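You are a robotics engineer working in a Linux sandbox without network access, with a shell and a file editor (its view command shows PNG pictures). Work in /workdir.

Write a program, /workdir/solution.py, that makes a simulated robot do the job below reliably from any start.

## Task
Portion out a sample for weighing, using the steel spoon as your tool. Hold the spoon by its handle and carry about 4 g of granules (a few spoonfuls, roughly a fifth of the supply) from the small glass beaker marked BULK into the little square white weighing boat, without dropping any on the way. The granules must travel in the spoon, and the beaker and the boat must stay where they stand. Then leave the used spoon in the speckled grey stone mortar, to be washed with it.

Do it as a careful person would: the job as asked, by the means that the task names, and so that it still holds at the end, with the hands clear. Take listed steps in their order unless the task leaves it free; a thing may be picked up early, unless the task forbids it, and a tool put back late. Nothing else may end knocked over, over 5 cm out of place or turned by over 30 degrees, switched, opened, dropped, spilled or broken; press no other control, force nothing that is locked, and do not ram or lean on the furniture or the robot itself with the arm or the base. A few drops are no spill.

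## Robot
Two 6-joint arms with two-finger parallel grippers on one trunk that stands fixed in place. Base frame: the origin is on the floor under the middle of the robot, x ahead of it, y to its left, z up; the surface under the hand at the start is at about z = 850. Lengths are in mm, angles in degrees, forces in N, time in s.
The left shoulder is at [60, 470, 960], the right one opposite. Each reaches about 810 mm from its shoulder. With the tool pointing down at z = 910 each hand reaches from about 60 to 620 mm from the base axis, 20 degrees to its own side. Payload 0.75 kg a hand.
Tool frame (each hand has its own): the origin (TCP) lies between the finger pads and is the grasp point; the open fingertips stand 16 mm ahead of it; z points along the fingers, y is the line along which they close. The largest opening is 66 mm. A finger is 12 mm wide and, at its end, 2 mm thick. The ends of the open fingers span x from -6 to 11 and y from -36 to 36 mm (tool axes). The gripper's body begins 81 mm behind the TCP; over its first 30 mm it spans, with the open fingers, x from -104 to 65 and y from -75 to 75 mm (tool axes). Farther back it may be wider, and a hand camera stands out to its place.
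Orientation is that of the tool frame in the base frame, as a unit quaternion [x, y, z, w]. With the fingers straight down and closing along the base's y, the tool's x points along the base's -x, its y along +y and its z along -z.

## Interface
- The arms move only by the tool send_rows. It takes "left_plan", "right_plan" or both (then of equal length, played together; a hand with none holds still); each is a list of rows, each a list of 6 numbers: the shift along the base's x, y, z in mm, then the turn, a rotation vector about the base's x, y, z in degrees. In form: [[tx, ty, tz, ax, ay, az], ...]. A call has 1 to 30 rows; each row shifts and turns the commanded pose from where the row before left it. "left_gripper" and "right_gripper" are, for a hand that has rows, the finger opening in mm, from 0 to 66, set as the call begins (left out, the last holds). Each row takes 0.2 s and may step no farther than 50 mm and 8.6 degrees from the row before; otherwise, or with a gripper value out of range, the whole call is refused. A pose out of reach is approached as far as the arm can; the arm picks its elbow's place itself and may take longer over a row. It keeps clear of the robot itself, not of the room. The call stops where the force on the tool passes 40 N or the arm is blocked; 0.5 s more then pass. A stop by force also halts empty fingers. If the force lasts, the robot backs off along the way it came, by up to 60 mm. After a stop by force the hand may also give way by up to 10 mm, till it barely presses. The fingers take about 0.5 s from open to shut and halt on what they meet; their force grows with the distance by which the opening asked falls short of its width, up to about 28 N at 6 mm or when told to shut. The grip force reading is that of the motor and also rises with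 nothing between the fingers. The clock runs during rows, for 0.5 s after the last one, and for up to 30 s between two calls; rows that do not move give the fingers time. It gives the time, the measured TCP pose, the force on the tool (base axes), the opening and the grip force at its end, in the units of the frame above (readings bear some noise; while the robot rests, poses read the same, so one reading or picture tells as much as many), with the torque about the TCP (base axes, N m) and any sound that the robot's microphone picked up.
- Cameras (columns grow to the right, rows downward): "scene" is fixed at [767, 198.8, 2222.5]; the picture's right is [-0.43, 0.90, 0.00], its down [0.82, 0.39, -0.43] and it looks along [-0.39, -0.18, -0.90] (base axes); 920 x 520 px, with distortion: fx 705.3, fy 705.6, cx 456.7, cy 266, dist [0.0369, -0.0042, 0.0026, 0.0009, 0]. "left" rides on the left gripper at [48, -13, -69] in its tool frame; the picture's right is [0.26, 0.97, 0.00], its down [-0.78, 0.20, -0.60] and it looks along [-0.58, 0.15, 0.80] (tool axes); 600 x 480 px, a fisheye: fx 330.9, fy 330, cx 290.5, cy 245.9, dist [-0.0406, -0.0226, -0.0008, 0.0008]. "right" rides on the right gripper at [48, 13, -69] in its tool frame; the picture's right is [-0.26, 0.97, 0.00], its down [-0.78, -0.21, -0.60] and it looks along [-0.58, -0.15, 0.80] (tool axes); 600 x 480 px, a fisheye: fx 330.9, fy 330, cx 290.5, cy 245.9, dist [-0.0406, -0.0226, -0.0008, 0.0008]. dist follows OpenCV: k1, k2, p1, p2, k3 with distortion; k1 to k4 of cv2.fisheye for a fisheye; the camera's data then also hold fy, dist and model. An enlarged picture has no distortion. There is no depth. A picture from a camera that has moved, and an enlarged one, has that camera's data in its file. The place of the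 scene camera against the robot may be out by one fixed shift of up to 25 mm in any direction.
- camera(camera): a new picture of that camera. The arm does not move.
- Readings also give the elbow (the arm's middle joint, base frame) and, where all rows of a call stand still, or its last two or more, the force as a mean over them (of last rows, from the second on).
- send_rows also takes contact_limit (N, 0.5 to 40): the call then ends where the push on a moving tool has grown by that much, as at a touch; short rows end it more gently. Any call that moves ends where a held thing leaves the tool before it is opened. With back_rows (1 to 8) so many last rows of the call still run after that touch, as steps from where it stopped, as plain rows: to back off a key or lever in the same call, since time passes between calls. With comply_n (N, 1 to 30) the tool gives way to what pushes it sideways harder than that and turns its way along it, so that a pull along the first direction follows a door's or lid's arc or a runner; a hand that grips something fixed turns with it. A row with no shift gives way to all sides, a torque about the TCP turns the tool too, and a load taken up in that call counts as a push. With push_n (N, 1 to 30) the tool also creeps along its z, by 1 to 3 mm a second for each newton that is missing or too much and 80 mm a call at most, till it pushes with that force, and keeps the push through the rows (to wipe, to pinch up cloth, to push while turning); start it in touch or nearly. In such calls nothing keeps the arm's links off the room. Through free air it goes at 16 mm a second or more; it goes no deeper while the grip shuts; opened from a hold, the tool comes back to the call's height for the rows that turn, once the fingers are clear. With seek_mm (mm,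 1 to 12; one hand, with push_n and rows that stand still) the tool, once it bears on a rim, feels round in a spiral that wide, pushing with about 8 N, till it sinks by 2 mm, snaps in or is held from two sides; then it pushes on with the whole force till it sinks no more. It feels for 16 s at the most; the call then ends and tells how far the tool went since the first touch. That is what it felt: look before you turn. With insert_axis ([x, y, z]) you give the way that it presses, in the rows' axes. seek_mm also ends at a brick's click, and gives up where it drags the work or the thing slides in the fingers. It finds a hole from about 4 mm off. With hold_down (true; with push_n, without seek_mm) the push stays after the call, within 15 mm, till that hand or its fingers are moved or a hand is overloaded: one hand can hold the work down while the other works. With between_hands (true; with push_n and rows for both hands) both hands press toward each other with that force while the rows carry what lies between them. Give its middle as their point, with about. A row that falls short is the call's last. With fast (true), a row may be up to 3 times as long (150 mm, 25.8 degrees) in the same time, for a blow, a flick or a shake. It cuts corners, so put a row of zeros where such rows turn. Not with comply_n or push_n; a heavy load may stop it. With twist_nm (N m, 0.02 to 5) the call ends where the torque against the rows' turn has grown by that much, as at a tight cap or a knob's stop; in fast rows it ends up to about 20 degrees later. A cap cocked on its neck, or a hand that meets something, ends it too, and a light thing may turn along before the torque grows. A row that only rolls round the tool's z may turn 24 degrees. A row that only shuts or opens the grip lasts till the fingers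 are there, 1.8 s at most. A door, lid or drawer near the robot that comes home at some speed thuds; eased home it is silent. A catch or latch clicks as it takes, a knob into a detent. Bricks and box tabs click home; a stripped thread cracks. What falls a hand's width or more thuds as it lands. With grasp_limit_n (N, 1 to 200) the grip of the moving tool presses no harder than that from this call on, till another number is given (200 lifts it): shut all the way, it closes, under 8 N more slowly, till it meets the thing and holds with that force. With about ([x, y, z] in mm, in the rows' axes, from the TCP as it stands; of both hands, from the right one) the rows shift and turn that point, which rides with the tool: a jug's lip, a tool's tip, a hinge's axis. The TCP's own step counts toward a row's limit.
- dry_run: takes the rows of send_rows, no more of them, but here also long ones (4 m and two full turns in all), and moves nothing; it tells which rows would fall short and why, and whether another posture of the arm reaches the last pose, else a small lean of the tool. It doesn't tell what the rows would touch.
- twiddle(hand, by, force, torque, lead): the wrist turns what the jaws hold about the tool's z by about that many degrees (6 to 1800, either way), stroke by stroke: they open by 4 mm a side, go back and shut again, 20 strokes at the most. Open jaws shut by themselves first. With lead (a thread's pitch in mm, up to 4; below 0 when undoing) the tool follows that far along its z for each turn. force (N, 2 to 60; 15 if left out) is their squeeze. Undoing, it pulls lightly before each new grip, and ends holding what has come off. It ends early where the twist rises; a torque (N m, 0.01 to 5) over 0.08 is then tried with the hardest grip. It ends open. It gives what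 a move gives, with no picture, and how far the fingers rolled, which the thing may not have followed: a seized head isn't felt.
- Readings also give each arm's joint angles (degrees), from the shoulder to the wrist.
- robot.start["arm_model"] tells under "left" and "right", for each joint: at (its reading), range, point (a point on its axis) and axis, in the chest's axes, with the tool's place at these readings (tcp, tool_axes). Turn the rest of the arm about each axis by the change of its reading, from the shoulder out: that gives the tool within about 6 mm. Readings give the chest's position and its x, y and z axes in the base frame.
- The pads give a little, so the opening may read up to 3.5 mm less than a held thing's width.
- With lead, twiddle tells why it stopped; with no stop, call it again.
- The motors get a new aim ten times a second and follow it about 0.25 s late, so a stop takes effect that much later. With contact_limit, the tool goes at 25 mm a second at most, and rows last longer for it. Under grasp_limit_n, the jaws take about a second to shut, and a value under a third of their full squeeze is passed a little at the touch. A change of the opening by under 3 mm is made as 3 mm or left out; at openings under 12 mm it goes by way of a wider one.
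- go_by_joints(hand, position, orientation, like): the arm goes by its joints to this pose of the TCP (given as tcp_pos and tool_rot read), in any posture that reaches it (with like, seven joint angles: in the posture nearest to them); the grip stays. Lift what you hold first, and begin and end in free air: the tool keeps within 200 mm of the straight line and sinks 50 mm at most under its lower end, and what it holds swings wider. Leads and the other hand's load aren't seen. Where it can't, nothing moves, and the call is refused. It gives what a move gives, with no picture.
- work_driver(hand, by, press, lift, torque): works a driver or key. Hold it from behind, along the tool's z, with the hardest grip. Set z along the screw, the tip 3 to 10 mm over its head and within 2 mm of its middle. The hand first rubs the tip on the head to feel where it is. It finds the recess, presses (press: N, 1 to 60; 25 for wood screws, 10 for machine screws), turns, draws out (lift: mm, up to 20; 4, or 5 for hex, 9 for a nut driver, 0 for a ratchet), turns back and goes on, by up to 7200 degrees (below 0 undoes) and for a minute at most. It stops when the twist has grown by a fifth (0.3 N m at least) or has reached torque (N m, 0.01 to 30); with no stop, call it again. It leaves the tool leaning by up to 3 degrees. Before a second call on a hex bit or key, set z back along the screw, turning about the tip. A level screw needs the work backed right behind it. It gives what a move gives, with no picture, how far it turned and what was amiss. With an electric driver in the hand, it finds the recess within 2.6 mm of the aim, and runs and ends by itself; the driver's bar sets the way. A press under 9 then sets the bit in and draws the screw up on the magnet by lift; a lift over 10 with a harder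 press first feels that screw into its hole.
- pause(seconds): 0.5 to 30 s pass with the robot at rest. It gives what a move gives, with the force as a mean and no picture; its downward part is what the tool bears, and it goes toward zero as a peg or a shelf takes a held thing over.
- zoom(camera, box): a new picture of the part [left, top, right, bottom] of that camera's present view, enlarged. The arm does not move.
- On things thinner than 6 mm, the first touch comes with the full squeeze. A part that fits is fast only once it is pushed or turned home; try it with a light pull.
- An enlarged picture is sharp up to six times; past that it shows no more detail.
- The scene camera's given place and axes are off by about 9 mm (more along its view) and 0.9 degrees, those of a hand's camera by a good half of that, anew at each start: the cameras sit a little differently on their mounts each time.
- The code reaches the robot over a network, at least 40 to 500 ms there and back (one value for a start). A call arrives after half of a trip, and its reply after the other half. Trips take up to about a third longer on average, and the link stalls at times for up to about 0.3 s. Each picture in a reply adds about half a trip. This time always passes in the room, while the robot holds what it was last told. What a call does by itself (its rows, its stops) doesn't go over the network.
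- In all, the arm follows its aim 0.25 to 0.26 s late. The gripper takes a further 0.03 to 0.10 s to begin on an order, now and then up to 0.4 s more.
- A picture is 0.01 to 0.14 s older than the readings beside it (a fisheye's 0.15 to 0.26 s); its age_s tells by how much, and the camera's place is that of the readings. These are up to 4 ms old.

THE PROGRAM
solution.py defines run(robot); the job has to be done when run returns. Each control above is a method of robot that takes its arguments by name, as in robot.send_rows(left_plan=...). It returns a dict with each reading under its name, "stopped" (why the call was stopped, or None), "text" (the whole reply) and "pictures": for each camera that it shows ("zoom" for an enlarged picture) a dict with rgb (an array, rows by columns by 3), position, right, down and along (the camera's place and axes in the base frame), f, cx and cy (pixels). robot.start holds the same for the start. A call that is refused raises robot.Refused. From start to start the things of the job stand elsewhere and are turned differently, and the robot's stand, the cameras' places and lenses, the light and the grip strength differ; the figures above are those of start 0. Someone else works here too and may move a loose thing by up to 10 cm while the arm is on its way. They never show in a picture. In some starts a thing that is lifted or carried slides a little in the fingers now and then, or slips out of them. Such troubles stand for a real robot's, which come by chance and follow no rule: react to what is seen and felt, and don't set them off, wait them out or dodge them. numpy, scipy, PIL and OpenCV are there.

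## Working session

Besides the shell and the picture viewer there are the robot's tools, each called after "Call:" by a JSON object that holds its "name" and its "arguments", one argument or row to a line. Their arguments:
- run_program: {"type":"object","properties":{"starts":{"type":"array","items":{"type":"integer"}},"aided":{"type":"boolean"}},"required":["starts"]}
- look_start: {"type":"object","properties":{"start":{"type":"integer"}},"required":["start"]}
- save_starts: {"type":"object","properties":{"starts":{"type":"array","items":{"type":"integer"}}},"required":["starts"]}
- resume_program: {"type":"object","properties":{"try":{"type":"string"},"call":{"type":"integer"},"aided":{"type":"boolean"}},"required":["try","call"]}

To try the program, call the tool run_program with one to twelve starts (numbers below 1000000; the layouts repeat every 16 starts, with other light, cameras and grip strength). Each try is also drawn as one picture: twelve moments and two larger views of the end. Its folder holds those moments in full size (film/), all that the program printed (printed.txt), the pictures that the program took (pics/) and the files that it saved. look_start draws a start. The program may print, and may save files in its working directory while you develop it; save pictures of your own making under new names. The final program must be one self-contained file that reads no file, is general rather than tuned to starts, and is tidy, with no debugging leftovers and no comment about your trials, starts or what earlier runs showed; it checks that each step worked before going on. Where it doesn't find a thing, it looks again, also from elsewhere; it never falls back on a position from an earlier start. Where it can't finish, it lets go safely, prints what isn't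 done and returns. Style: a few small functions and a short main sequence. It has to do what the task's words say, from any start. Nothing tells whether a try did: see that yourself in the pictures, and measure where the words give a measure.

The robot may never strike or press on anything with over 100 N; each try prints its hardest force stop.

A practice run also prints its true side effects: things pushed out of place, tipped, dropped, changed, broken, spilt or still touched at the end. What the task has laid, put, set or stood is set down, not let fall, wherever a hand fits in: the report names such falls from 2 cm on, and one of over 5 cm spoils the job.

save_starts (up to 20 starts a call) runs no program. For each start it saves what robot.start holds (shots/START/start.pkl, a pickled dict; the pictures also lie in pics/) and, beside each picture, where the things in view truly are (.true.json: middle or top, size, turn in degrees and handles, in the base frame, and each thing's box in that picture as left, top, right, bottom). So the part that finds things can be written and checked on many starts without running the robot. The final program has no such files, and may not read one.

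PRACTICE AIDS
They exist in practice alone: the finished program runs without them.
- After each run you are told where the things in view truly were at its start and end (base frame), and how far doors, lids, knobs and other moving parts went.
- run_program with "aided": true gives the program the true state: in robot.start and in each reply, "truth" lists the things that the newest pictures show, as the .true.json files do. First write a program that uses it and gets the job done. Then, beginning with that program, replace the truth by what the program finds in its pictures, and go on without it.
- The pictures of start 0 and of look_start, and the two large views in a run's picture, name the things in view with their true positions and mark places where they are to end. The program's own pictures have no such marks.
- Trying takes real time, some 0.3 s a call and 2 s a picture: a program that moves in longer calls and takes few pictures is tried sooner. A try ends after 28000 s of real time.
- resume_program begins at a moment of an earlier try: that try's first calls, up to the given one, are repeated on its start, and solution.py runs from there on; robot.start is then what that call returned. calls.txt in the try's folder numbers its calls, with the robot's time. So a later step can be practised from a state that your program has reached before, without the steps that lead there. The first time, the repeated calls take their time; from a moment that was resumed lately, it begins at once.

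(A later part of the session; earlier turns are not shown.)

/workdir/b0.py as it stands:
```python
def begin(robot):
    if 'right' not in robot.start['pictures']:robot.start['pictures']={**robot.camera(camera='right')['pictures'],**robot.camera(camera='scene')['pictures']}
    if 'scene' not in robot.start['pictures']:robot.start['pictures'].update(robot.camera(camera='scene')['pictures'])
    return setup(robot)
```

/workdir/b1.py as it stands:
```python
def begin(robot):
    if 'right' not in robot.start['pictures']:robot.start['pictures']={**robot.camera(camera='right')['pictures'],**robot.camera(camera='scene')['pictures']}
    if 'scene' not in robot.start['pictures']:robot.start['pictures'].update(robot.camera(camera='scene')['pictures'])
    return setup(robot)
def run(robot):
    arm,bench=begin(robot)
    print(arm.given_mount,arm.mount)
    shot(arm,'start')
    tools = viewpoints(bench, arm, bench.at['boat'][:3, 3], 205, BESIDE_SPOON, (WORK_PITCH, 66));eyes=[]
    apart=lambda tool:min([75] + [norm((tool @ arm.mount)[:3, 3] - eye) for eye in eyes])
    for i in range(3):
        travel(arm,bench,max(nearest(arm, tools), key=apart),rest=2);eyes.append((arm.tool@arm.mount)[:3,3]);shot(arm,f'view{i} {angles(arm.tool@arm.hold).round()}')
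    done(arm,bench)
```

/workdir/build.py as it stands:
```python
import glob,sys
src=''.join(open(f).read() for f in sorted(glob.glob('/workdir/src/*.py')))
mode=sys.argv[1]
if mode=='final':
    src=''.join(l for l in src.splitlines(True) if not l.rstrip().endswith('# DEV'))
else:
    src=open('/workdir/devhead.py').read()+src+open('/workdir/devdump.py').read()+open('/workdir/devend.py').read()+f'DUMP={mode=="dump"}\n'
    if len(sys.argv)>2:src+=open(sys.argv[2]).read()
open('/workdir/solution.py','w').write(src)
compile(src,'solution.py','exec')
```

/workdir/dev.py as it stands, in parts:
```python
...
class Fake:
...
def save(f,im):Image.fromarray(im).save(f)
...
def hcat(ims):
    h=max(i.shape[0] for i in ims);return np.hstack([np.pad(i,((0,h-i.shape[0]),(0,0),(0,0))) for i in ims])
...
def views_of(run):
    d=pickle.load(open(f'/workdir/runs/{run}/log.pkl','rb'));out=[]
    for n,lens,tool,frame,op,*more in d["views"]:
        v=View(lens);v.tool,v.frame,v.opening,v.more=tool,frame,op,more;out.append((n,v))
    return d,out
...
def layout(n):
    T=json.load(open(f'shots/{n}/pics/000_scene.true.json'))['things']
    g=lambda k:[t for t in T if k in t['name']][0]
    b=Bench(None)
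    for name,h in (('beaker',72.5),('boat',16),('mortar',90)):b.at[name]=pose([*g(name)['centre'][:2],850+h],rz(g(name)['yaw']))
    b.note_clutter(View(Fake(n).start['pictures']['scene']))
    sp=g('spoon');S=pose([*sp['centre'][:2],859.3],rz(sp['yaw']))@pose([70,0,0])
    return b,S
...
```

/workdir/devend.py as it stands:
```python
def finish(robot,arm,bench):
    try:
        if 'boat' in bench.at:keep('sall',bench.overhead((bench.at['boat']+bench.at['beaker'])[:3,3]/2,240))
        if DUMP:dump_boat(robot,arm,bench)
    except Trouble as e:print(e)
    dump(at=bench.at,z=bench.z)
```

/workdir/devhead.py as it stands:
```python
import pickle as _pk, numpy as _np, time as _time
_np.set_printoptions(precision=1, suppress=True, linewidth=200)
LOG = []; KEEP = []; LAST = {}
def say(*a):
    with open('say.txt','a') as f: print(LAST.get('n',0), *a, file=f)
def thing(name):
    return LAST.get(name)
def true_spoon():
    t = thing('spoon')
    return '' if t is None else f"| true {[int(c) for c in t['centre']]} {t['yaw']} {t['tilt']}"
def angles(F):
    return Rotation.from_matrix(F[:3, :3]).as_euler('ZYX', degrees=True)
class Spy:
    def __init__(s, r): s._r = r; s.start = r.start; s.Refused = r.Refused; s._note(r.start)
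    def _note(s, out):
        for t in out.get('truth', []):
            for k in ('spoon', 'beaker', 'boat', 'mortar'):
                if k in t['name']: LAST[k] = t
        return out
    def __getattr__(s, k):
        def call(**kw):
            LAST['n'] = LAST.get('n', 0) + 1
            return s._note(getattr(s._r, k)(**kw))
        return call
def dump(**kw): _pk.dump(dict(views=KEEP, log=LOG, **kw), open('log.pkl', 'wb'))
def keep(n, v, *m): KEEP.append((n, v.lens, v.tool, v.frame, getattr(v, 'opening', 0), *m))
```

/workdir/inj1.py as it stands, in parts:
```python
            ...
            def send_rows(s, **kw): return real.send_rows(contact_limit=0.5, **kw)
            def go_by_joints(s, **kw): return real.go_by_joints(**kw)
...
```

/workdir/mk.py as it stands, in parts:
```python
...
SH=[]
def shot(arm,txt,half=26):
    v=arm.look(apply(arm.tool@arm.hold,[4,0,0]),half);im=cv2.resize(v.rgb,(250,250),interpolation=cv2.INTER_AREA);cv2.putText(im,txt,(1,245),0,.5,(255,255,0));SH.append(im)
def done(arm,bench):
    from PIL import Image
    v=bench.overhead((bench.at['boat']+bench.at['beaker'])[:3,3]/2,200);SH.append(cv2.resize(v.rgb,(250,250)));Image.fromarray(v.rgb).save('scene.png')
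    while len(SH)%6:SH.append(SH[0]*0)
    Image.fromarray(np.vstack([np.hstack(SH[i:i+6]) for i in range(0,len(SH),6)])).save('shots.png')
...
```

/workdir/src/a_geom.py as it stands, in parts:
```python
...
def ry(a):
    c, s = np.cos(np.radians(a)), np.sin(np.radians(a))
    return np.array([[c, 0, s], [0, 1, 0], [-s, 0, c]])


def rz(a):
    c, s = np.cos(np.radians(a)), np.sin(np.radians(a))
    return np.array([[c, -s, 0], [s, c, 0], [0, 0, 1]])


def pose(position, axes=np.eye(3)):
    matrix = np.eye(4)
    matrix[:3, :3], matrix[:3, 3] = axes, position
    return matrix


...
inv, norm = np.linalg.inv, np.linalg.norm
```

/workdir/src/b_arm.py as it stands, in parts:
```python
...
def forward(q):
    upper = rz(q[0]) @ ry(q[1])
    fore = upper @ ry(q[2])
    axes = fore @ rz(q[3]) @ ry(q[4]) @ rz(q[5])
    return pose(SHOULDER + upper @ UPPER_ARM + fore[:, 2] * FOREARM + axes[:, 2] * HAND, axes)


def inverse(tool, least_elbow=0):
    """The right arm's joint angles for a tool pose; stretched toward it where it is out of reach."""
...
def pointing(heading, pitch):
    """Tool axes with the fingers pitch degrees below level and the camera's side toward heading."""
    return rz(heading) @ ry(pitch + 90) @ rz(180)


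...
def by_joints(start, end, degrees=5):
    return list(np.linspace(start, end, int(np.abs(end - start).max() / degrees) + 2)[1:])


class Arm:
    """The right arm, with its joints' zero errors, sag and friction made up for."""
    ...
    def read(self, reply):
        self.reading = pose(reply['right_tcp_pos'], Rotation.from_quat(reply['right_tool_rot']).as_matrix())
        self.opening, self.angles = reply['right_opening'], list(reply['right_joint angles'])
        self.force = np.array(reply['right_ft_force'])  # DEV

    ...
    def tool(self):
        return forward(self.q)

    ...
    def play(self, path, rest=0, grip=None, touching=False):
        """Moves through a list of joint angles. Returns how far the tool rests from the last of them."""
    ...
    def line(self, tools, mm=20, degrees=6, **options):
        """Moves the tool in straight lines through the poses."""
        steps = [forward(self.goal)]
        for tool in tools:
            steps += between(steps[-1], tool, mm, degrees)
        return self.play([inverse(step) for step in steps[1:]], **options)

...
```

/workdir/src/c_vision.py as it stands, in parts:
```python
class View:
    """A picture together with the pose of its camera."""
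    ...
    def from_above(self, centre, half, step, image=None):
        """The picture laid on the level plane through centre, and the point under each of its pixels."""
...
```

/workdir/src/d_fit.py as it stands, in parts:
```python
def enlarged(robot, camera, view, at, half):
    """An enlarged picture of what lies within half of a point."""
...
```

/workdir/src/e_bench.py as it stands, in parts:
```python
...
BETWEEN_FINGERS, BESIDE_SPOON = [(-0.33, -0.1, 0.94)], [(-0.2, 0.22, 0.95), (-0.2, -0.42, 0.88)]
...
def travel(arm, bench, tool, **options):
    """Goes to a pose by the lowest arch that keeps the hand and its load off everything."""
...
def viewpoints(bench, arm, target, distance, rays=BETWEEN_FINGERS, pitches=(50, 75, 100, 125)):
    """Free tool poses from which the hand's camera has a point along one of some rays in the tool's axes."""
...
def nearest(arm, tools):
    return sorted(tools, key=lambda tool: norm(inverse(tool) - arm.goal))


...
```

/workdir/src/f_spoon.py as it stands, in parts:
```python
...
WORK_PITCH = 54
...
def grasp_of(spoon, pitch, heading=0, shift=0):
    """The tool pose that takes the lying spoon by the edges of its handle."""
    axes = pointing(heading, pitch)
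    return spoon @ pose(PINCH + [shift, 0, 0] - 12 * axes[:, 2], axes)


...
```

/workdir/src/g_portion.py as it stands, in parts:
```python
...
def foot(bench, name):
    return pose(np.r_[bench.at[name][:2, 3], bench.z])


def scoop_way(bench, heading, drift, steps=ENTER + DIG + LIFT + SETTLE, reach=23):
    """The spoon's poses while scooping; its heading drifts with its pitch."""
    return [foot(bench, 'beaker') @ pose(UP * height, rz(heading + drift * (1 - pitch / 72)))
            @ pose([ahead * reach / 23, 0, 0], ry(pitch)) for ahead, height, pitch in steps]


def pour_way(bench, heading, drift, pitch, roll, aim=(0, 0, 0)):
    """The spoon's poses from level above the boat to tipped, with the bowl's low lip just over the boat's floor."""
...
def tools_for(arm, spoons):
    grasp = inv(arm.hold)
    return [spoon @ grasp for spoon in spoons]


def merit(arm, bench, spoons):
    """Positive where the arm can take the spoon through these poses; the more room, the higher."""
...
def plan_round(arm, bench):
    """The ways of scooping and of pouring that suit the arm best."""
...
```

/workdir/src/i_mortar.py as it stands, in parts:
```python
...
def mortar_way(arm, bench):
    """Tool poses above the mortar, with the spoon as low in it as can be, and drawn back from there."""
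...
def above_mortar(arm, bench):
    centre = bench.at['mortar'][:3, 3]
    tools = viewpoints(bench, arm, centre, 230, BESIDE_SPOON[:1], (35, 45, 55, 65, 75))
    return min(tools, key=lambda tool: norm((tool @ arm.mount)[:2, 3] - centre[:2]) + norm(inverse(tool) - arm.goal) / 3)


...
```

View /workdir/v/a.png

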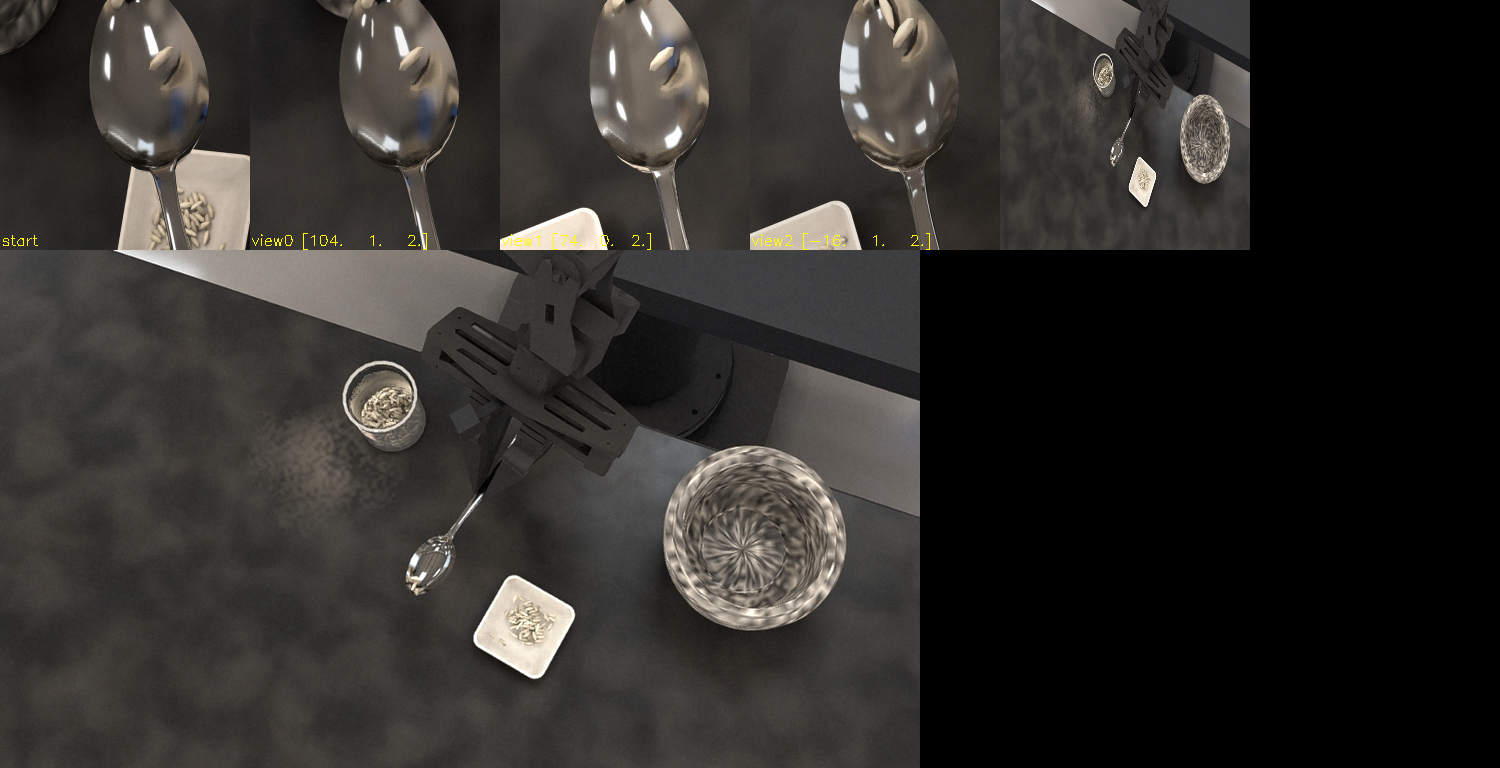

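```bash
cd /workdir && sed -i 's/def shot(arm,txt,half=26)/def shot(arm,txt,half=36)/; s/im=cv2.resize(v.rgb,(250,250),interpolation=cv2.INTER_AREA)/c=v.project(apply(v.tool@arm.hold,[-16,0,0])).astype(int);w=int(v.lens["f"]*.15);im=cv2.resize(np.pad(v.rgb,((300,300),(300,300),(0,0)))[c[1]+300-w:c[1]+300+w,c[0]+300-w:c[0]+300+w],(250,250),interpolation=cv2.INTER_AREA)/' mk.py && cat b0.py - > b1.py <<'E'
def run(robot):
    arm,bench=begin(robot)
    shot(arm,'start')
    S=arm.tool@arm.hold;print(S[:3,:3],S[:3,3]-foot(bench,'boat')[:3,3])
    for amp in (6,12):
        back=-S[:3,2]*[1,1,0]*amp
        arm.play([inverse(pose(back*k)@S@inv(arm.hold)) for k in (1,-1,1,-1,1,-1,0)],rest=2);shot(arm,f'shake{amp}')
    for a in (25,-25,0):
        T=S@pose([0,0,0],rz(a));print(a,merit(arm,bench,[T]))
        if merit(arm,bench,[T])>0:arm.line(tools_for(arm,[T]),mm=8,degrees=6,rest=2);shot(arm,f'swing{a}')
    for a in (8,16):
        T=S@pose([0,0,0],ry(a));print(a,merit(arm,bench,[T]))
        if merit(arm,bench,[T])>0:arm.line(tools_for(arm,[T]),mm=8,degrees=6,rest=2);shot(arm,f'over{a}')
    done(arm,bench)
E
python mk.py 030_start111 2 b1.py
```

```text
(no output)
```

Call:
{"name": "resume_program", "arguments": {
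  "try": "030_start111",
  "call": 182,
  "aided": true
}}

```text
start 111: the program ran to its end; ended at 420 s after 13 calls; force stops 0; side effects: scoop is still touched; picture: runs/035_start111/film.png
truly, at the start (base frame, mm): sampling spoon middle [351.0, -250.0, 857.0], turned -100.0 degrees; beaker middle [365.0, -127.0, 886.0], turned 75.0 degrees; weighing boat middle [481.0, 36.0, 858.0], turned 80.0 degrees; mortar middle [374.0, 175.0, 895.0], turned 99.0 degrees
truly, at the end (base frame, mm): sampling spoon middle [474.0, 13.0, 941.0], turned 54.0 degrees; beaker middle [361.0, -120.0, 886.0], turned 75.0 degrees; weighing boat middle [481.0, 36.0, 858.0], turned 80.0 degrees; mortar middle [374.0, 175.0, 895.0], turned 99.0 degrees; test sieve middle [778.0, -20.0, 867.0], turned -90.0 degrees; bench towel middle [421.0, 748.0, 851.0], its own corners [[300.0, 899.0, 852.0], [309.0, 601.0, 852.0], [532.0, 602.0, 851.0], [524.0, 898.0, 851.0]], 100% lying open; funnel middle [778.0, 150.0, 912.0], turned -90.0 degrees; test sieve middle [778.0, -150.0, 867.0], turned -90.0 degrees; blister pouch middle [629.0, 570.0, 854.0], turned -96.0 degrees; test sieve middle [778.0, -280.0, 867.0], turned -90.0 degrees; blister pouch middle [629.0, 680.0, 854.0], turned -91.0 degrees
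[[ 0.2  0.4 -0.9]
 [ 0.3 -0.9 -0.3]
 [-0.9 -0.2 -0.3]] [ 6.6 -1.  25.7]
25 16.320798137079446
-25 -0.3700954772920113
0 16.091735388729724
8 -2.3162592347894444
16 -25.69341373464299
```

```bash
cd /workdir && cat runs/035_start111/printed.txt
```

```text
[[ 0.2  0.4 -0.9]
 [ 0.3 -0.9 -0.3]
 [-0.9 -0.2 -0.3]] [ 6.6 -1.  25.7]
25 16.320798137079446
-25 -0.3700954772920113
0 16.091735388729724
8 -2.3162592347894444
16 -25.69341373464299
```

View /workdir/runs/035_start111/shots.png

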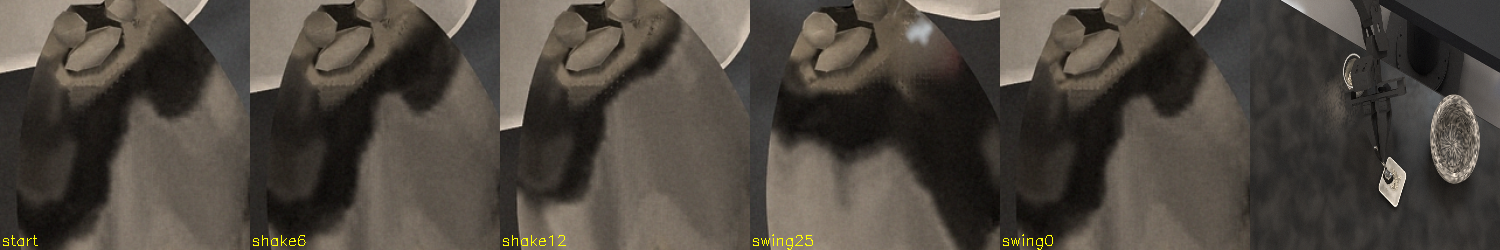

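```bash
cd /workdir && cat > t.py <<'E'
exec(open('dev.py').read())
class FA:
    def __init__(s):
        s.hold=inv(grasp_of(np.eye(4),WORK_PITCH));p=Fake(0).start
        R=pose(p['right_tcp_pos'],Rotation.from_quat(p['right_tool_rot']).as_matrix());s.mount=inv(R)@View(p['pictures']['right']).given;s.log=[]
    @property
    def q(s):return s.goal
    @property
    def tool(s):return forward(s.goal)
    def play(s,path,**k):
        P=[q for a,b in zip([s.goal]+path,path) for q in by_joints(a,b,2)]
        S=np.array([forward(q)@s.hold for q in P]);s.log.append((int(np.degrees(np.arccos(S[:,2,2].min()))),len(path)));s.goal=path[-1]
    line=Arm.line
if __name__=='__main__':
  for n in range(16):
    b,S=layout(n);a=FA();say=lambda *a:0
    sc,po=plan_round(a,b);a.goal=inverse(tools_for(a,pour_way(b,*po))[0])
    tools = viewpoints(b, a, b.at['boat'][:3, 3], 205, BESIDE_SPOON, (WORK_PITCH, 66));eyes=[]
    lv=viewpoints(b, a, b.at['boat'][:3, 3], 205, BESIDE_SPOON, (WORK_PITCH,))
    apart=lambda tool:min([75] + [norm((tool @ a.mount)[:3, 3] - eye) for eye in eyes])
    for i in range(3):
        travel(a,b,max(nearest(a, tools), key=apart));eyes.append((a.tool@a.mount)[:3,3])
    travel(a,b,tools_for(a,scoop_way(b,*sc))[0])
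    travel(a,b,above_mortar(a,b));w=mortar_way(a,b);travel(a,b,w[0])
    print(n,sc,po,len(tools),len(lv),a.log)
E
python t.py
```

```text
0 (90, 0) (80, 0, 80, -90) 41 20 [(0, 4), (0, 8), (32, 34), (27, 31), (4, 16), (81, 16)]
1 (130, 0) (120, 0, 80, -90) 35 16 [(0, 5), (11, 11), (12, 9), (14, 17), (8, 12), (90, 17)]
2 (110, 0) (110, 0, 80, -90) 36 18 [(0, 4), (1, 8), (11, 12), (13, 18), (8, 16), (90, 17)]
3 (120, 0) (110, 0, 80, -90) 27 12 [(0, 4), (1, 8), (11, 11), (14, 18), (18, 12), (105, 49)]
4 (340, -20) (10, 0, 70, 90) 21 12 [(11, 5), (11, 6), (63, 56), (47, 52), (18, 17), (96, 17)]
5 (90, 0) (90, 0, 80, -90) 60 26 [(0, 5), (11, 8), (13, 11), (12, 12), (8, 20), (81, 20)]
6 (110, 0) (110, 0, 80, -90) 38 17 [(0, 4), (12, 9), (14, 12), (14, 18), (2, 12), (73, 15)]
7 (120, 0) (120, 0, 80, -90) 51 24 [(0, 5), (0, 10), (13, 16), (14, 18), (11, 13), (62, 34)]
8 (150, -40) (100, 0, 80, -90) 34 17 [(0, 4), (1, 9), (11, 13), (11, 10), (8, 16), (112, 53)]
9 (150, -40) (110, 0, 80, -90) 52 25 [(0, 4), (0, 6), (11, 11), (11, 7), (8, 10), (81, 14)]
10 (120, 0) (80, 0, 80, -90) 27 13 [(0, 5), (11, 5), (51, 56), (41, 47), (9, 20), (102, 19)]
11 (140, -20) (120, -30, 80, -90) 54 25 [(0, 5), (0, 7), (11, 10), (11, 12), (8, 16), (81, 14)]
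12 (110, 0) (110, 0, 80, -90) 31 15 [(0, 4), (0, 7), (11, 12), (16, 20), (13, 19), (66, 15)]
13 (130, 0) (130, -30, 80, -90) 43 23 [(0, 5), (1, 8), (11, 10), (15, 19), (8, 16), (90, 16)]
14 (130, -20) (110, -30, 80, -90) 34 15 [(0, 4), (0, 7), (11, 13), (12, 16), (11, 17), (66, 12)]
15 (110, 0) (100, 0, 70, -90) 21 12 [(11, 5), (11, 7), (60, 57), (47, 51), (5, 17), (81, 14)]
```

```bash
cd /workdir && ls runs/028_start105 runs/028_start105/film; python - <<'E'
exec(open('dev.py').read())
for r in ('027_start33','028_start105'):
    d,V=views_of(r);print(d['at']['mortar'][:3,3])
f=sorted(glob.glob('runs/028_start105/film/*'));print(Image.open(f[0]).size)
E
grep -E "grams|pushed|over|mortar" runs/028_start105/say.txt | tr '\n' ';'
```

```text
runs/028_start105:
calls.txt
film
film.png
log.pkl
pics
printed.txt
say.txt
solution.py

runs/028_start105/film:
00_0s.png
01_34s.png
02_60s.png
03_96s.png
04_136s.png
05_173s.png
06_244s.png
07_311s.png
08_437s.png
09_602s.png
10_669s.png
11_775s.png
[327.43 223.28 941.93]
[330.62 213.51 942.7 ]
(640, 400)
29 grams 0.0 [0. 0. 0.] reach 22.5;99 pushed 0.8;107 over 108.0;114 grams 1.53 [-6.9  1.5  0. ] reach 22.9;132 pushed 2.4;140 over 108.0;147 grams 2.26 [-4.2 -0.3  0. ] reach 21.7;163 pushed 0.4;171 over 108.0;178 grams 3.02 [-2.8 -0.6  0. ] reach 22.3;196 pushed 1.5;204 over 108.0;211 grams 3.6 [-1.4 -0.8  0. ] reach 22.0;226 pushed -1.5;234 over 108.0;241 grams 3.67 [-1.2 -0.7  0. ] reach 22.6;259 pushed -0.0;267 over 108.0;274 grams 3.75 [-1.2 -0.6  0. ] reach 23.2;292 pushed -0.2;300 over 108.0;307 grams 3.78 [-1.2 -0.5  0. ] reach 23.8;325 pushed 0.0;333 over 108.0;340 grams 3.99 [-1.  -0.1  0. ] reach 24.0;343 mortar [-4.3  4.8  1.7] 0.9 None;343 mortar way 199 (100, 64, -90, 0) [85.3 22.4 15.8];
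```

```bash
cd /workdir && cat > solution.py <<'E'
import numpy as np
from PIL import Image
def run(robot):
    robot.send_rows(right_plan=[[0,0,40,0,0,0]]*2+[[0,30,0,0,0,0]]*6)
    c=robot.zoom(camera='scene',box=[200,100,600,400])['pictures']['zoom']['rgb']
    Image.fromarray(c).save('x.png')
E
```

```text
(no output)
```

Call:
{"name": "resume_program", "arguments": {
  "try": "028_start105",
  "call": 179
}}

```text
start 105: the program ran to its end; ended at 376 s after 2 calls; force stops 0; side effects: scoop is still touched; picture: runs/036_start105/film.png
truly, at the start (base frame, mm): sampling spoon middle [476.0, -339.0, 857.0], turned 146.0 degrees; beaker middle [440.0, -68.0, 886.0], turned -62.0 degrees; weighing boat middle [284.0, -41.0, 858.0], turned 152.0 degrees; mortar middle [325.0, 215.0, 895.0], turned -122.0 degrees; granulate jar cap middle [548.0, -450.0, 927.0], turned -96.0 degrees; granulate jar middle [548.0, -450.0, 891.0], turned -96.0 degrees
truly, at the end (base frame, mm): sampling spoon middle [354.0, 8.0, 1027.0], turned 134.0 degrees; beaker middle [436.0, -67.0, 886.0], turned -67.0 degrees; weighing boat middle [284.0, -41.0, 858.0], turned 152.0 degrees; mortar middle [325.0, 215.0, 895.0], turned -122.0 degrees; bench towel middle [371.0, 748.0, 851.0], its own corners [[250.0, 899.0, 852.0], [258.0, 601.0, 852.0], [482.0, 602.0, 851.0], [473.0, 899.0, 851.0]], 100% lying open; blister pouch middle [578.0, 570.0, 854.0], turned -96.0 degrees; blister pouch middle [578.0, 680.0, 854.0], turned -91.0 degrees; test sieve middle [728.0, -60.0, 867.0], turned -90.0 degrees; funnel middle [728.0, 110.0, 912.0], turned -90.0 degrees; test sieve middle [728.0, -190.0, 867.0], turned -90.0 degrees; blister pouch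 middle [578.0, 790.0, 854.0], turned -86.0 degrees
```

```bash
cd /workdir && ls runs/036*; cp runs/036_start105/x.png v/a.png
```

```text
calls.txt
film
film.png
pics
printed.txt
solution.py
x.png
```

View /workdir/v/a.png

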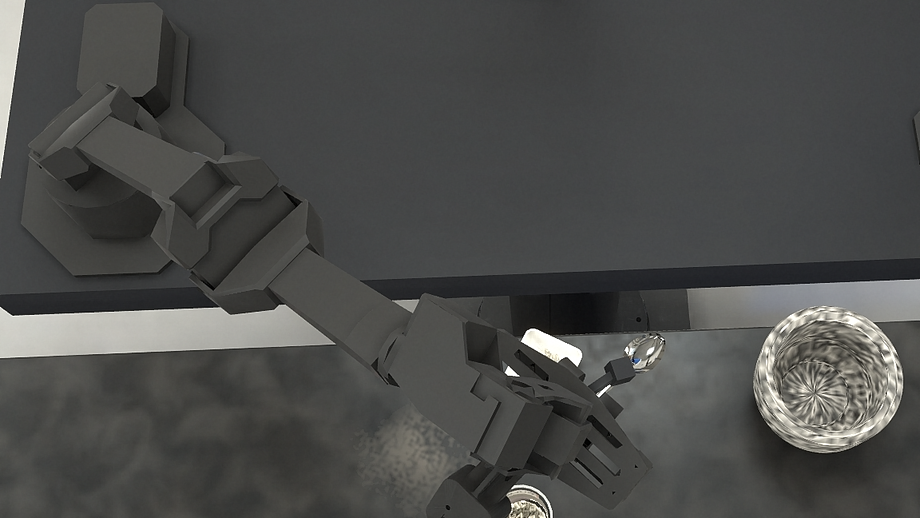

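```bash
cd /workdir && cat > x.py <<'E'
def run(robot):
    from PIL import Image
    robot.send_rows(right_plan=[[0,0,40,0,0,0]]*2)
    robot.go_by_joints(hand='right',position=[250,-560,1130],orientation=Rotation.from_matrix(pointing(155,54)).as_quat().tolist())
    v=View(robot.camera(camera='scene')['pictures']['scene'])
    z=enlarged(robot,'scene',v,np.array([390,-170,850.]),200)
    Image.fromarray(z.from_above(np.array([390,-170,850.]),170,.7,z.rgb)[0]).save('x.png')
E
python build.py dev x.py
```

```text
(no output)
```

Call:
{"name": "resume_program", "arguments": {
  "try": "028_start105",
  "call": 179
}}

```text
start 105: the program crashed; ended at 375 s after 2 calls; force stops 0; side effects: scoop is still touched; picture: runs/037_start105/film.png
truly, at the start (base frame, mm): sampling spoon middle [476.0, -339.0, 857.0], turned 146.0 degrees; beaker middle [440.0, -68.0, 886.0], turned -62.0 degrees; weighing boat middle [284.0, -41.0, 858.0], turned 152.0 degrees; mortar middle [325.0, 215.0, 895.0], turned -122.0 degrees; granulate jar cap middle [548.0, -450.0, 927.0], turned -96.0 degrees; granulate jar middle [548.0, -450.0, 891.0], turned -96.0 degrees
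truly, at the end (base frame, mm): sampling spoon middle [352.0, -12.0, 1028.0], turned 134.0 degrees; beaker middle [436.0, -67.0, 886.0], turned -67.0 degrees; weighing boat middle [284.0, -41.0, 858.0], turned 152.0 degrees; mortar middle [325.0, 215.0, 895.0], turned -122.0 degrees; bench towel middle [371.0, 748.0, 851.0], its own corners [[250.0, 899.0, 852.0], [258.0, 601.0, 852.0], [482.0, 602.0, 851.0], [473.0, 899.0, 851.0]], 100% lying open; blister pouch middle [578.0, 570.0, 854.0], turned -96.0 degrees; blister pouch middle [578.0, 680.0, 854.0], turned -91.0 degrees; test sieve middle [728.0, -60.0, 867.0], turned -90.0 degrees; funnel middle [728.0, 110.0, 912.0], turned -90.0 degrees; blister pouch middle [578.0, 790.0, 854.0], turned -86.0 degrees
Traceback (most recent call last):
  File "solution.py", line 1244, in run
    robot.go_by_joints(hand='right',position=[250,-560,1130],orientation=Rotation.from_matrix(pointing(155,54)).as_quat().tolist())
    ~~~~~~~~~~~~~~~~~~^^^^^^^^^^^^^^^^^^^^^^^^^^^^^^^^^^^^^^^^^^^^^^^^^^^^^^^^^^^^^^^^^^^^^^^^^^^^^^^^^^^^^^^^^^^^^^^^^^^^^^^^^^^^^
Refused: it found no way there; nothing moved
```

Call:
{"name": "resume_program", "arguments": {
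  "try": "028_start105",
  "call": 275
}}

```text
start 105: the program crashed; ended at 594 s after 2 calls; force stops 0; side effects: scoop is still touched; picture: runs/038_start105/film.png
truly, at the start (base frame, mm): sampling spoon middle [476.0, -339.0, 857.0], turned 146.0 degrees; beaker middle [440.0, -68.0, 886.0], turned -62.0 degrees; weighing boat middle [284.0, -41.0, 858.0], turned 152.0 degrees; mortar middle [325.0, 215.0, 895.0], turned -122.0 degrees; granulate jar cap middle [548.0, -450.0, 927.0], turned -96.0 degrees; granulate jar middle [548.0, -450.0, 891.0], turned -96.0 degrees
truly, at the end (base frame, mm): sampling spoon middle [350.0, -14.0, 1030.0], turned 135.0 degrees; beaker middle [436.0, -68.0, 886.0], turned -68.0 degrees; weighing boat middle [284.0, -41.0, 858.0], turned 152.0 degrees; mortar middle [325.0, 215.0, 895.0], turned -122.0 degrees; bench towel middle [371.0, 748.0, 851.0], its own corners [[250.0, 899.0, 852.0], [258.0, 601.0, 852.0], [482.0, 602.0, 851.0], [473.0, 899.0, 851.0]], 100% lying open; blister pouch middle [578.0, 570.0, 854.0], turned -96.0 degrees; blister pouch middle [578.0, 680.0, 854.0], turned -91.0 degrees; test sieve middle [728.0, -60.0, 867.0], turned -90.0 degrees; funnel middle [728.0, 110.0, 912.0], turned -90.0 degrees; blister pouch middle [578.0, 790.0, 854.0], turned -86.0 degrees
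Traceback (most recent call last):
  File "solution.py", line 1244, in run
    robot.go_by_joints(hand='right',position=[250,-560,1130],orientation=Rotation.from_matrix(pointing(155,54)).as_quat().tolist())
    ~~~~~~~~~~~~~~~~~~^^^^^^^^^^^^^^^^^^^^^^^^^^^^^^^^^^^^^^^^^^^^^^^^^^^^^^^^^^^^^^^^^^^^^^^^^^^^^^^^^^^^^^^^^^^^^^^^^^^^^^^^^^^^^
Refused: it found no way there; nothing moved
```

```bash
cd /workdir && python -c "
exec(open('dev.py').read())
save('v/a.png',hcat([np.array(Image.open(f'runs/{r}_start105/x.png')) for r in ('037','038')]))"
```

```text
Traceback (most recent call last):
  File "<string>", line 3, in <module>
    save('v/a.png',hcat([np.array(Image.open(f'runs/{r}_start105/x.png')) for r in ('037','038')]))
                                  ~~~~~~~~~~^^^^^^^^^^^^^^^^^^^^^^^^^^^^
FileNotFoundError: [Errno 2] No such file or directory: 'runs/037_start105/x.png'
```

View /workdir/v/a.png

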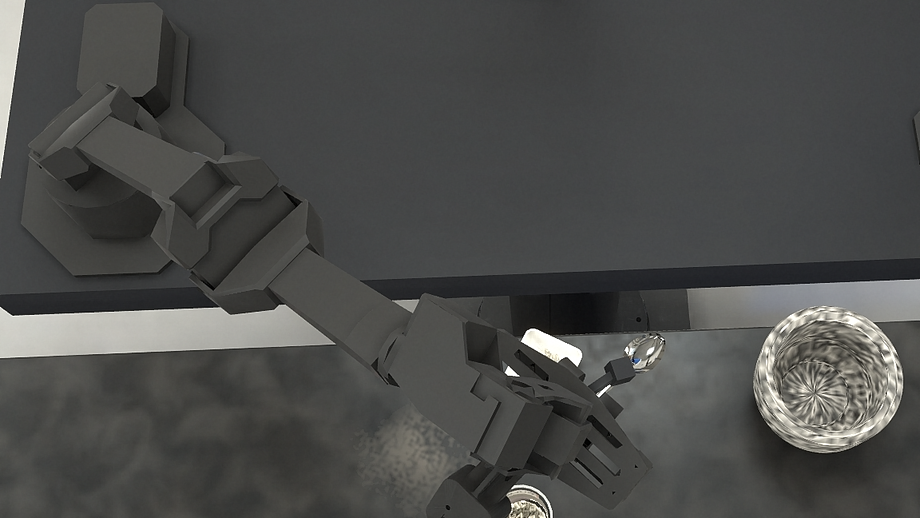

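```bash
cd /workdir && sed -i 's/pointing(155,54)/pointing(155,90)/' x.py && python build.py dev x.py
```

```text
(no output)
```

Call:
{"name": "resume_program", "arguments": {
  "try": "028_start105",
  "call": 179
}}

```text
start 105: the program ran to its end; ended at 378 s after 4 calls; force stops 0; side effects: scoop is still touched; picture: runs/039_start105/film.png
truly, at the start (base frame, mm): sampling spoon middle [476.0, -339.0, 857.0], turned 146.0 degrees; beaker middle [440.0, -68.0, 886.0], turned -62.0 degrees; weighing boat middle [284.0, -41.0, 858.0], turned 152.0 degrees; mortar middle [325.0, 215.0, 895.0], turned -122.0 degrees; granulate jar cap middle [548.0, -450.0, 927.0], turned -96.0 degrees; granulate jar middle [548.0, -450.0, 891.0], turned -96.0 degrees
truly, at the end (base frame, mm): sampling spoon middle [237.0, -556.0, 1104.0], turned 156.0 degrees; beaker middle [436.0, -67.0, 886.0], turned -67.0 degrees; weighing boat middle [284.0, -41.0, 858.0], turned 152.0 degrees; mortar middle [325.0, 215.0, 895.0], turned -122.0 degrees; bench towel middle [371.0, 748.0, 851.0], its own corners [[250.0, 899.0, 852.0], [258.0, 601.0, 852.0], [482.0, 602.0, 851.0], [473.0, 899.0, 851.0]], 100% lying open; granulate jar cap middle [548.0, -450.0, 927.0], turned -96.0 degrees; blister pouch middle [578.0, 570.0, 854.0], turned -96.0 degrees; release card middle [518.0, -670.0, 851.0], turned -86.0 degrees; granulate jar middle [548.0, -450.0, 891.0], turned -96.0 degrees; blister pouch middle [578.0, 680.0, 854.0], turned -91.0 degrees; blister pouch middle [578.0, 790.0, 854.0], turned -86.0 degrees
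```

Call:
{"name": "resume_program", "arguments": {
  "try": "028_start105",
  "call": 275
}}

```text
start 105: the program ran to its end; ended at 597 s after 4 calls; force stops 0; side effects: scoop is still touched; picture: runs/040_start105/film.png
truly, at the start (base frame, mm): sampling spoon middle [476.0, -339.0, 857.0], turned 146.0 degrees; beaker middle [440.0, -68.0, 886.0], turned -62.0 degrees; weighing boat middle [284.0, -41.0, 858.0], turned 152.0 degrees; mortar middle [325.0, 215.0, 895.0], turned -122.0 degrees; granulate jar cap middle [548.0, -450.0, 927.0], turned -96.0 degrees; granulate jar middle [548.0, -450.0, 891.0], turned -96.0 degrees
truly, at the end (base frame, mm): sampling spoon middle [237.0, -557.0, 1104.0], turned 157.0 degrees; beaker middle [436.0, -68.0, 886.0], turned -68.0 degrees; weighing boat middle [284.0, -41.0, 858.0], turned 152.0 degrees; mortar middle [325.0, 215.0, 895.0], turned -122.0 degrees; bench towel middle [371.0, 748.0, 851.0], its own corners [[250.0, 899.0, 852.0], [258.0, 601.0, 852.0], [482.0, 602.0, 851.0], [473.0, 899.0, 851.0]], 100% lying open; granulate jar cap middle [548.0, -450.0, 927.0], turned -96.0 degrees; blister pouch middle [578.0, 570.0, 854.0], turned -96.0 degrees; release card middle [518.0, -670.0, 851.0], turned -86.0 degrees; granulate jar middle [548.0, -450.0, 891.0], turned -96.0 degrees; blister pouch middle [578.0, 680.0, 854.0], turned -91.0 degrees; blister pouch middle [578.0, 790.0, 854.0], turned -86.0 degrees
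```

```bash
cd /workdir && python -c "
exec(open('dev.py').read())
save('v/b.png',hcat([np.array(Image.open(f'runs/{r}_start105/x.png')) for r in ('039','040')]))"
```

```text
(no output)
```

View /workdir/v/b.png

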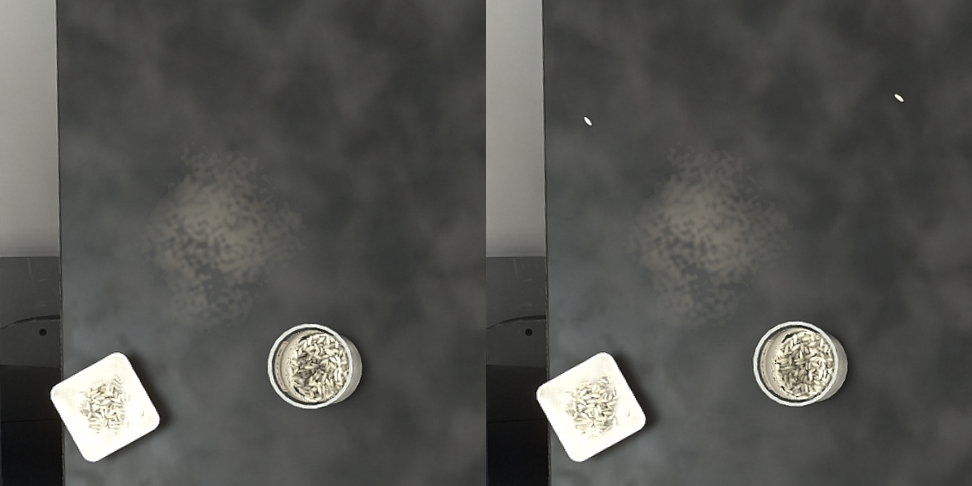

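```bash
cd /workdir && sed -n '/^179/,/^300/p' runs/028_start105/say.txt | grep -v boat | cut -c1-170; sed -n 212,228p runs/028_start105/calls.txt
```

```text
179 held 1 0.91 open 6.1 pinch [-0.3  0.5 11.1] [-0.9 -0.1  2.6] mid [352.9 -13.5 950.8] [134.   11.8   2. ] 
179 plan (150, -40) (110, 0, 80, -90) [11.7 16.3 17. ] 17 65
181 beaker [ 0.  0. -0.] 0.72 None
182 held 8 0.68 open 6.1 pinch [-0.4  0.4 11.1] [-1.1 -0.2  2.1] mid [ 457.3 -125.1  949.9] [109.5  -0.2  -0.2] 
188 beaker [-0.9  1.4 -0. ] 0.92 None
193 misses [ 0.1 -0.2  0.4] [ 0.4 -1.  -0.4] [-0.4  0.4 -2.1] [-0.5  0.5 -0.8] [-0.2  0.3 -1.4]
196 beaker [-0.  -0.1  0. ] 0.71 None
196 pushed 1.5
198 held 1 0.76 open 6.1 pinch [-0.2  0.4 11.2] [-1.   0.1  2.2] mid [310.2 -95.9 952.4] [109.9   0.4  -0.9] 
204 over 108.0
211 grams 3.6 [-1.4 -0.8  0. ] reach 22.0
212 held 1 0.85 open 5.8 pinch [-0.5  0.5 11.2] [-0.8  0.1  3.2] mid [354.5 -15.7 953.4] [133.6  12.1   2.5] 
212 plan (150, -40) (110, 0, 80, -90) [12.8 16.2 17. ] 13 64
214 beaker [-0.1 -0.2  0. ] 0.67 None
215 held 8 0.72 open 5.8 pinch [-1.1  0.5 11. ] [-0.9 -0.4  1.2] mid [ 453.5 -127.3  954. ] [109.8  -0.3  -2. ] 
218 beaker [-0.7  1.   0.1] 0.93 None
223 misses [-0.8 -1.5  1.9] [ 3.  -1.2  1.8] [ 2.1  0.1 -2.6] [-0.3 -0.1 -1.8] [-1.3 -1.  -1.6]
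226 beaker [ 1.3 -2.8 -0. ] 0.71 None
226 pushed -1.5
228 held 2 0.77 open 5.8 pinch [-0.5  0.4 11.3] [-0.9  0.2  2.6] mid [309.2 -95.2 951. ] [110.    0.2  -0.9] 
234 over 108.0
241 grams 3.67 [-1.2 -0.7  0. ] reach 22.6
242 held 1 0.92 open 5.8 pinch [-0.6  0.4 11.5] [-0.7  0.2  4.1] mid [356.  -15.1 954.8] [133.5  12.7   3.6] 
242 plan (140, -20) (120, -30, 80, -90) [14.5 14.4 16.7] 12 60
244 beaker [ 0.4 -0.2 -0. ] 0.72 None
245 held 8 0.69 open 5.8 pinch [-0.6  0.5 11.6] [-0.8  0.3  3.1] mid [ 463.7 -121.7  952.6] [120.   -0.1  -1.2] 
251 beaker [-1.2  1.2 -0.1] 0.95 None
256 misses [-0.1 -0.4  2.8] [-0.5 -1.3  1.8] [ 0.4  0.6 -1.1] [ 0.2  1.4 -2.3] [ 0.6 -0.4 -1.5]
259 beaker [ 1.  -1.6  0. ] 0.75 None
259 pushed -0.0
261 held 1 0.76 open 5.8 pinch [-0.6  0.4 11.4] [-0.8  0.4  3.2] mid [315.5 -90.5 951.6] [119.9  -0.   -0.9] 
267 over 108.0
274 grams 3.75 [-1.2 -0.6  0. ] reach 23.2
275 held 1 0.92 open 6.1 pinch [-0.9  0.5 11.6] [-0.4  0.3  3.9] mid [351.1 -18.  951.7] [134.4  12.6   3.9] 
275 plan (140, -20) (120, -30, 80, -90) [14.5 14.4 16.7] 13 59
277 beaker [ 0.1 -0.1  0. ] 0.68 None
278 held 8 0.67 open 6.1 pinch [-1.1  0.5 11.6] [-0.4  0.3  3.6] mid [ 462.7 -121.5  954.8] [120.    0.3  -0.4] 
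284 beaker [-0.7  1.   0.1] 0.87 None
289 misses [ 0.6  1.  -0.9] [ 0.7 -0.8  2.6] [-0.4  0.1  0.1] [ 0.2  0.4 -0.2] [0.2 2.3 0.5]
292 beaker [ 0.6 -1.3  0. ] 0.73 None
292 pushed -0.2
294 held 1 0.75 open 6.1 pinch [-0.8  0.5 11.7] [-0.3  0.6  3.5] mid [315.8 -89.2 951. ] [120.2   0.2  -0.5] 
300 over 108.0
212 447.3 s zoom
213 451.1 s send_rows
214 451.5 s zoom
215 452.0 s zoom
216 457.2 s send_rows
217 458.3 s send_rows
218 458.6 s zoom
219 461.5 s send_rows
220 463.4 s send_rows
221 465.2 s send_rows
222 467.9 s send_rows
223 471.5 s send_rows
224 475.1 s send_rows
225 478.3 s send_rows
226 478.6 s zoom
227 483.3 s send_rows
228 483.7 s zoom
```

Call:
{"name": "resume_program", "arguments": {
  "try": "028_start105",
  "call": 212
}}

```text
start 105: the program ran to its end; ended at 453 s after 4 calls; force stops 0; side effects: scoop is still touched; picture: runs/041_start105/film.png
truly, at the start (base frame, mm): sampling spoon middle [476.0, -339.0, 857.0], turned 146.0 degrees; beaker middle [440.0, -68.0, 886.0], turned -62.0 degrees; weighing boat middle [284.0, -41.0, 858.0], turned 152.0 degrees; mortar middle [325.0, 215.0, 895.0], turned -122.0 degrees; granulate jar cap middle [548.0, -450.0, 927.0], turned -96.0 degrees; granulate jar middle [548.0, -450.0, 891.0], turned -96.0 degrees
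truly, at the end (base frame, mm): sampling spoon middle [238.0, -557.0, 1104.0], turned 156.0 degrees; beaker middle [435.0, -66.0, 886.0], turned -67.0 degrees; weighing boat middle [284.0, -41.0, 858.0], turned 152.0 degrees; mortar middle [325.0, 215.0, 895.0], turned -122.0 degrees; bench towel middle [371.0, 748.0, 851.0], its own corners [[250.0, 899.0, 852.0], [258.0, 601.0, 852.0], [482.0, 602.0, 851.0], [473.0, 899.0, 851.0]], 100% lying open; granulate jar cap middle [548.0, -450.0, 927.0], turned -96.0 degrees; blister pouch middle [578.0, 570.0, 854.0], turned -96.0 degrees; release card middle [518.0, -670.0, 851.0], turned -86.0 degrees; granulate jar middle [548.0, -450.0, 891.0], turned -96.0 degrees; blister pouch middle [578.0, 680.0, 854.0], turned -91.0 degrees; blister pouch middle [578.0, 790.0, 854.0], turned -86.0 degrees
```

Call:
{"name": "resume_program", "arguments": {
  "try": "028_start105",
  "call": 242
}}

```text
start 105: the program ran to its end; ended at 524 s after 4 calls; force stops 0; side effects: scoop is still touched; picture: runs/042_start105/film.png
truly, at the start (base frame, mm): sampling spoon middle [476.0, -339.0, 857.0], turned 146.0 degrees; beaker middle [440.0, -68.0, 886.0], turned -62.0 degrees; weighing boat middle [284.0, -41.0, 858.0], turned 152.0 degrees; mortar middle [325.0, 215.0, 895.0], turned -122.0 degrees; granulate jar cap middle [548.0, -450.0, 927.0], turned -96.0 degrees; granulate jar middle [548.0, -450.0, 891.0], turned -96.0 degrees
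truly, at the end (base frame, mm): sampling spoon middle [237.0, -556.0, 1103.0], turned 156.0 degrees; beaker middle [436.0, -68.0, 886.0], turned -69.0 degrees; weighing boat middle [284.0, -41.0, 858.0], turned 152.0 degrees; mortar middle [325.0, 215.0, 895.0], turned -122.0 degrees; bench towel middle [371.0, 748.0, 851.0], its own corners [[250.0, 899.0, 852.0], [258.0, 601.0, 852.0], [482.0, 602.0, 851.0], [473.0, 899.0, 851.0]], 100% lying open; granulate jar cap middle [548.0, -450.0, 927.0], turned -96.0 degrees; blister pouch middle [578.0, 570.0, 854.0], turned -96.0 degrees; release card middle [518.0, -670.0, 851.0], turned -86.0 degrees; granulate jar middle [548.0, -450.0, 891.0], turned -96.0 degrees; blister pouch middle [578.0, 680.0, 854.0], turned -91.0 degrees; blister pouch middle [578.0, 790.0, 854.0], turned -86.0 degrees
```

```bash
cd /workdir && python -c "
exec(open('dev.py').read())
save('v/b.png',hcat([np.array(Image.open(f'runs/{r}_start105/x.png')) for r in ('041','042')]))"
```

```text
(no output)
```

View /workdir/v/b.png

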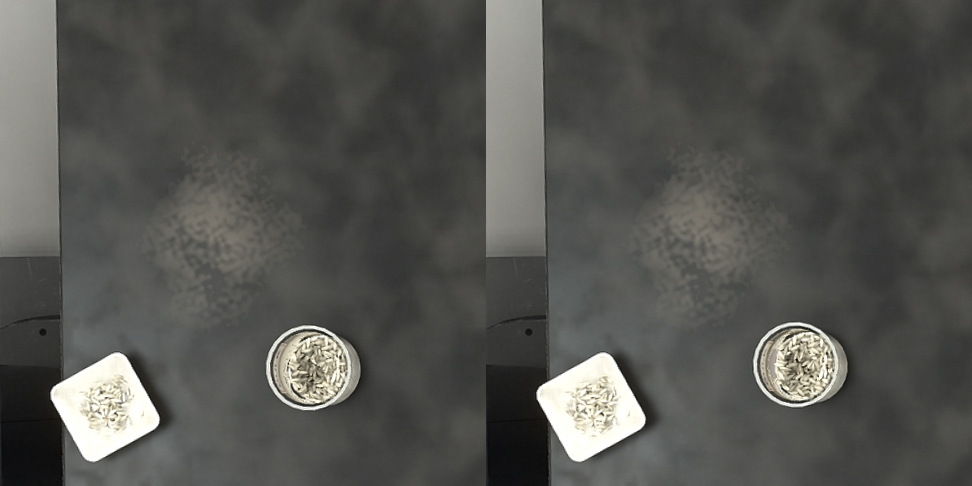

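```bash
cd /workdir && cat > x.py <<'E'
def run(robot):
    from PIL import Image
    r=View(robot.camera(camera='right')['pictures']['right'])
    a=enlarged(robot,'right',r,np.array([436,-68,900.]),50).rgb
    v=View(robot.camera(camera='scene')['pictures']['scene'])
    z=enlarged(robot,'scene',v,np.array([390,-170,850.]),200)
    b=z.from_above(np.array([390,-170,850.]),170,.7,z.rgb)[0]
    Image.fromarray(np.vstack([cv2.resize(i,(480,480)) for i in (a,b)])).save('x.png')
    print(robot.start['right_ft_force'],robot.start['right_opening'])
E
python build.py dev x.py
```

```text
(no output)
```

Call:
{"name": "resume_program", "arguments": {
  "try": "028_start105",
  "call": 254
}}

```text
start 105: the program ran to its end; ended at 541 s after 4 calls; force stops 0; side effects: scoop is still touched; picture: runs/043_start105/film.png
truly, at the start (base frame, mm): sampling spoon middle [476.0, -339.0, 857.0], turned 146.0 degrees; beaker middle [440.0, -68.0, 886.0], turned -62.0 degrees; weighing boat middle [284.0, -41.0, 858.0], turned 152.0 degrees; mortar middle [325.0, 215.0, 895.0], turned -122.0 degrees; granulate jar cap middle [548.0, -450.0, 927.0], turned -96.0 degrees; granulate jar middle [548.0, -450.0, 891.0], turned -96.0 degrees
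truly, at the end (base frame, mm): sampling spoon middle [452.0, -86.0, 925.0], turned 134.0 degrees; beaker middle [436.0, -68.0, 886.0], turned -69.0 degrees; weighing boat middle [284.0, -41.0, 858.0], turned 152.0 degrees; mortar middle [325.0, 215.0, 895.0], turned -122.0 degrees; test sieve middle [728.0, -60.0, 867.0], turned -90.0 degrees; bench towel middle [371.0, 748.0, 851.0], its own corners [[250.0, 899.0, 852.0], [258.0, 601.0, 852.0], [482.0, 602.0, 851.0], [473.0, 899.0, 851.0]], 100% lying open; funnel middle [728.0, 110.0, 912.0], turned -90.0 degrees; granulate jar cap middle [548.0, -450.0, 927.0], turned -96.0 degrees; granulate jar middle [548.0, -450.0, 891.0], turned -96.0 degrees; blister pouch middle [578.0, 570.0, 854.0], turned -96.0 degrees; blister pouch middle [578.0, 680.0, 854.0], turned -91.0 degrees; blister pouch middle [578.0, 790.0, 854.0], turned -86.0 degrees
[-1.1, -1.2, -9.2] 5.8
```

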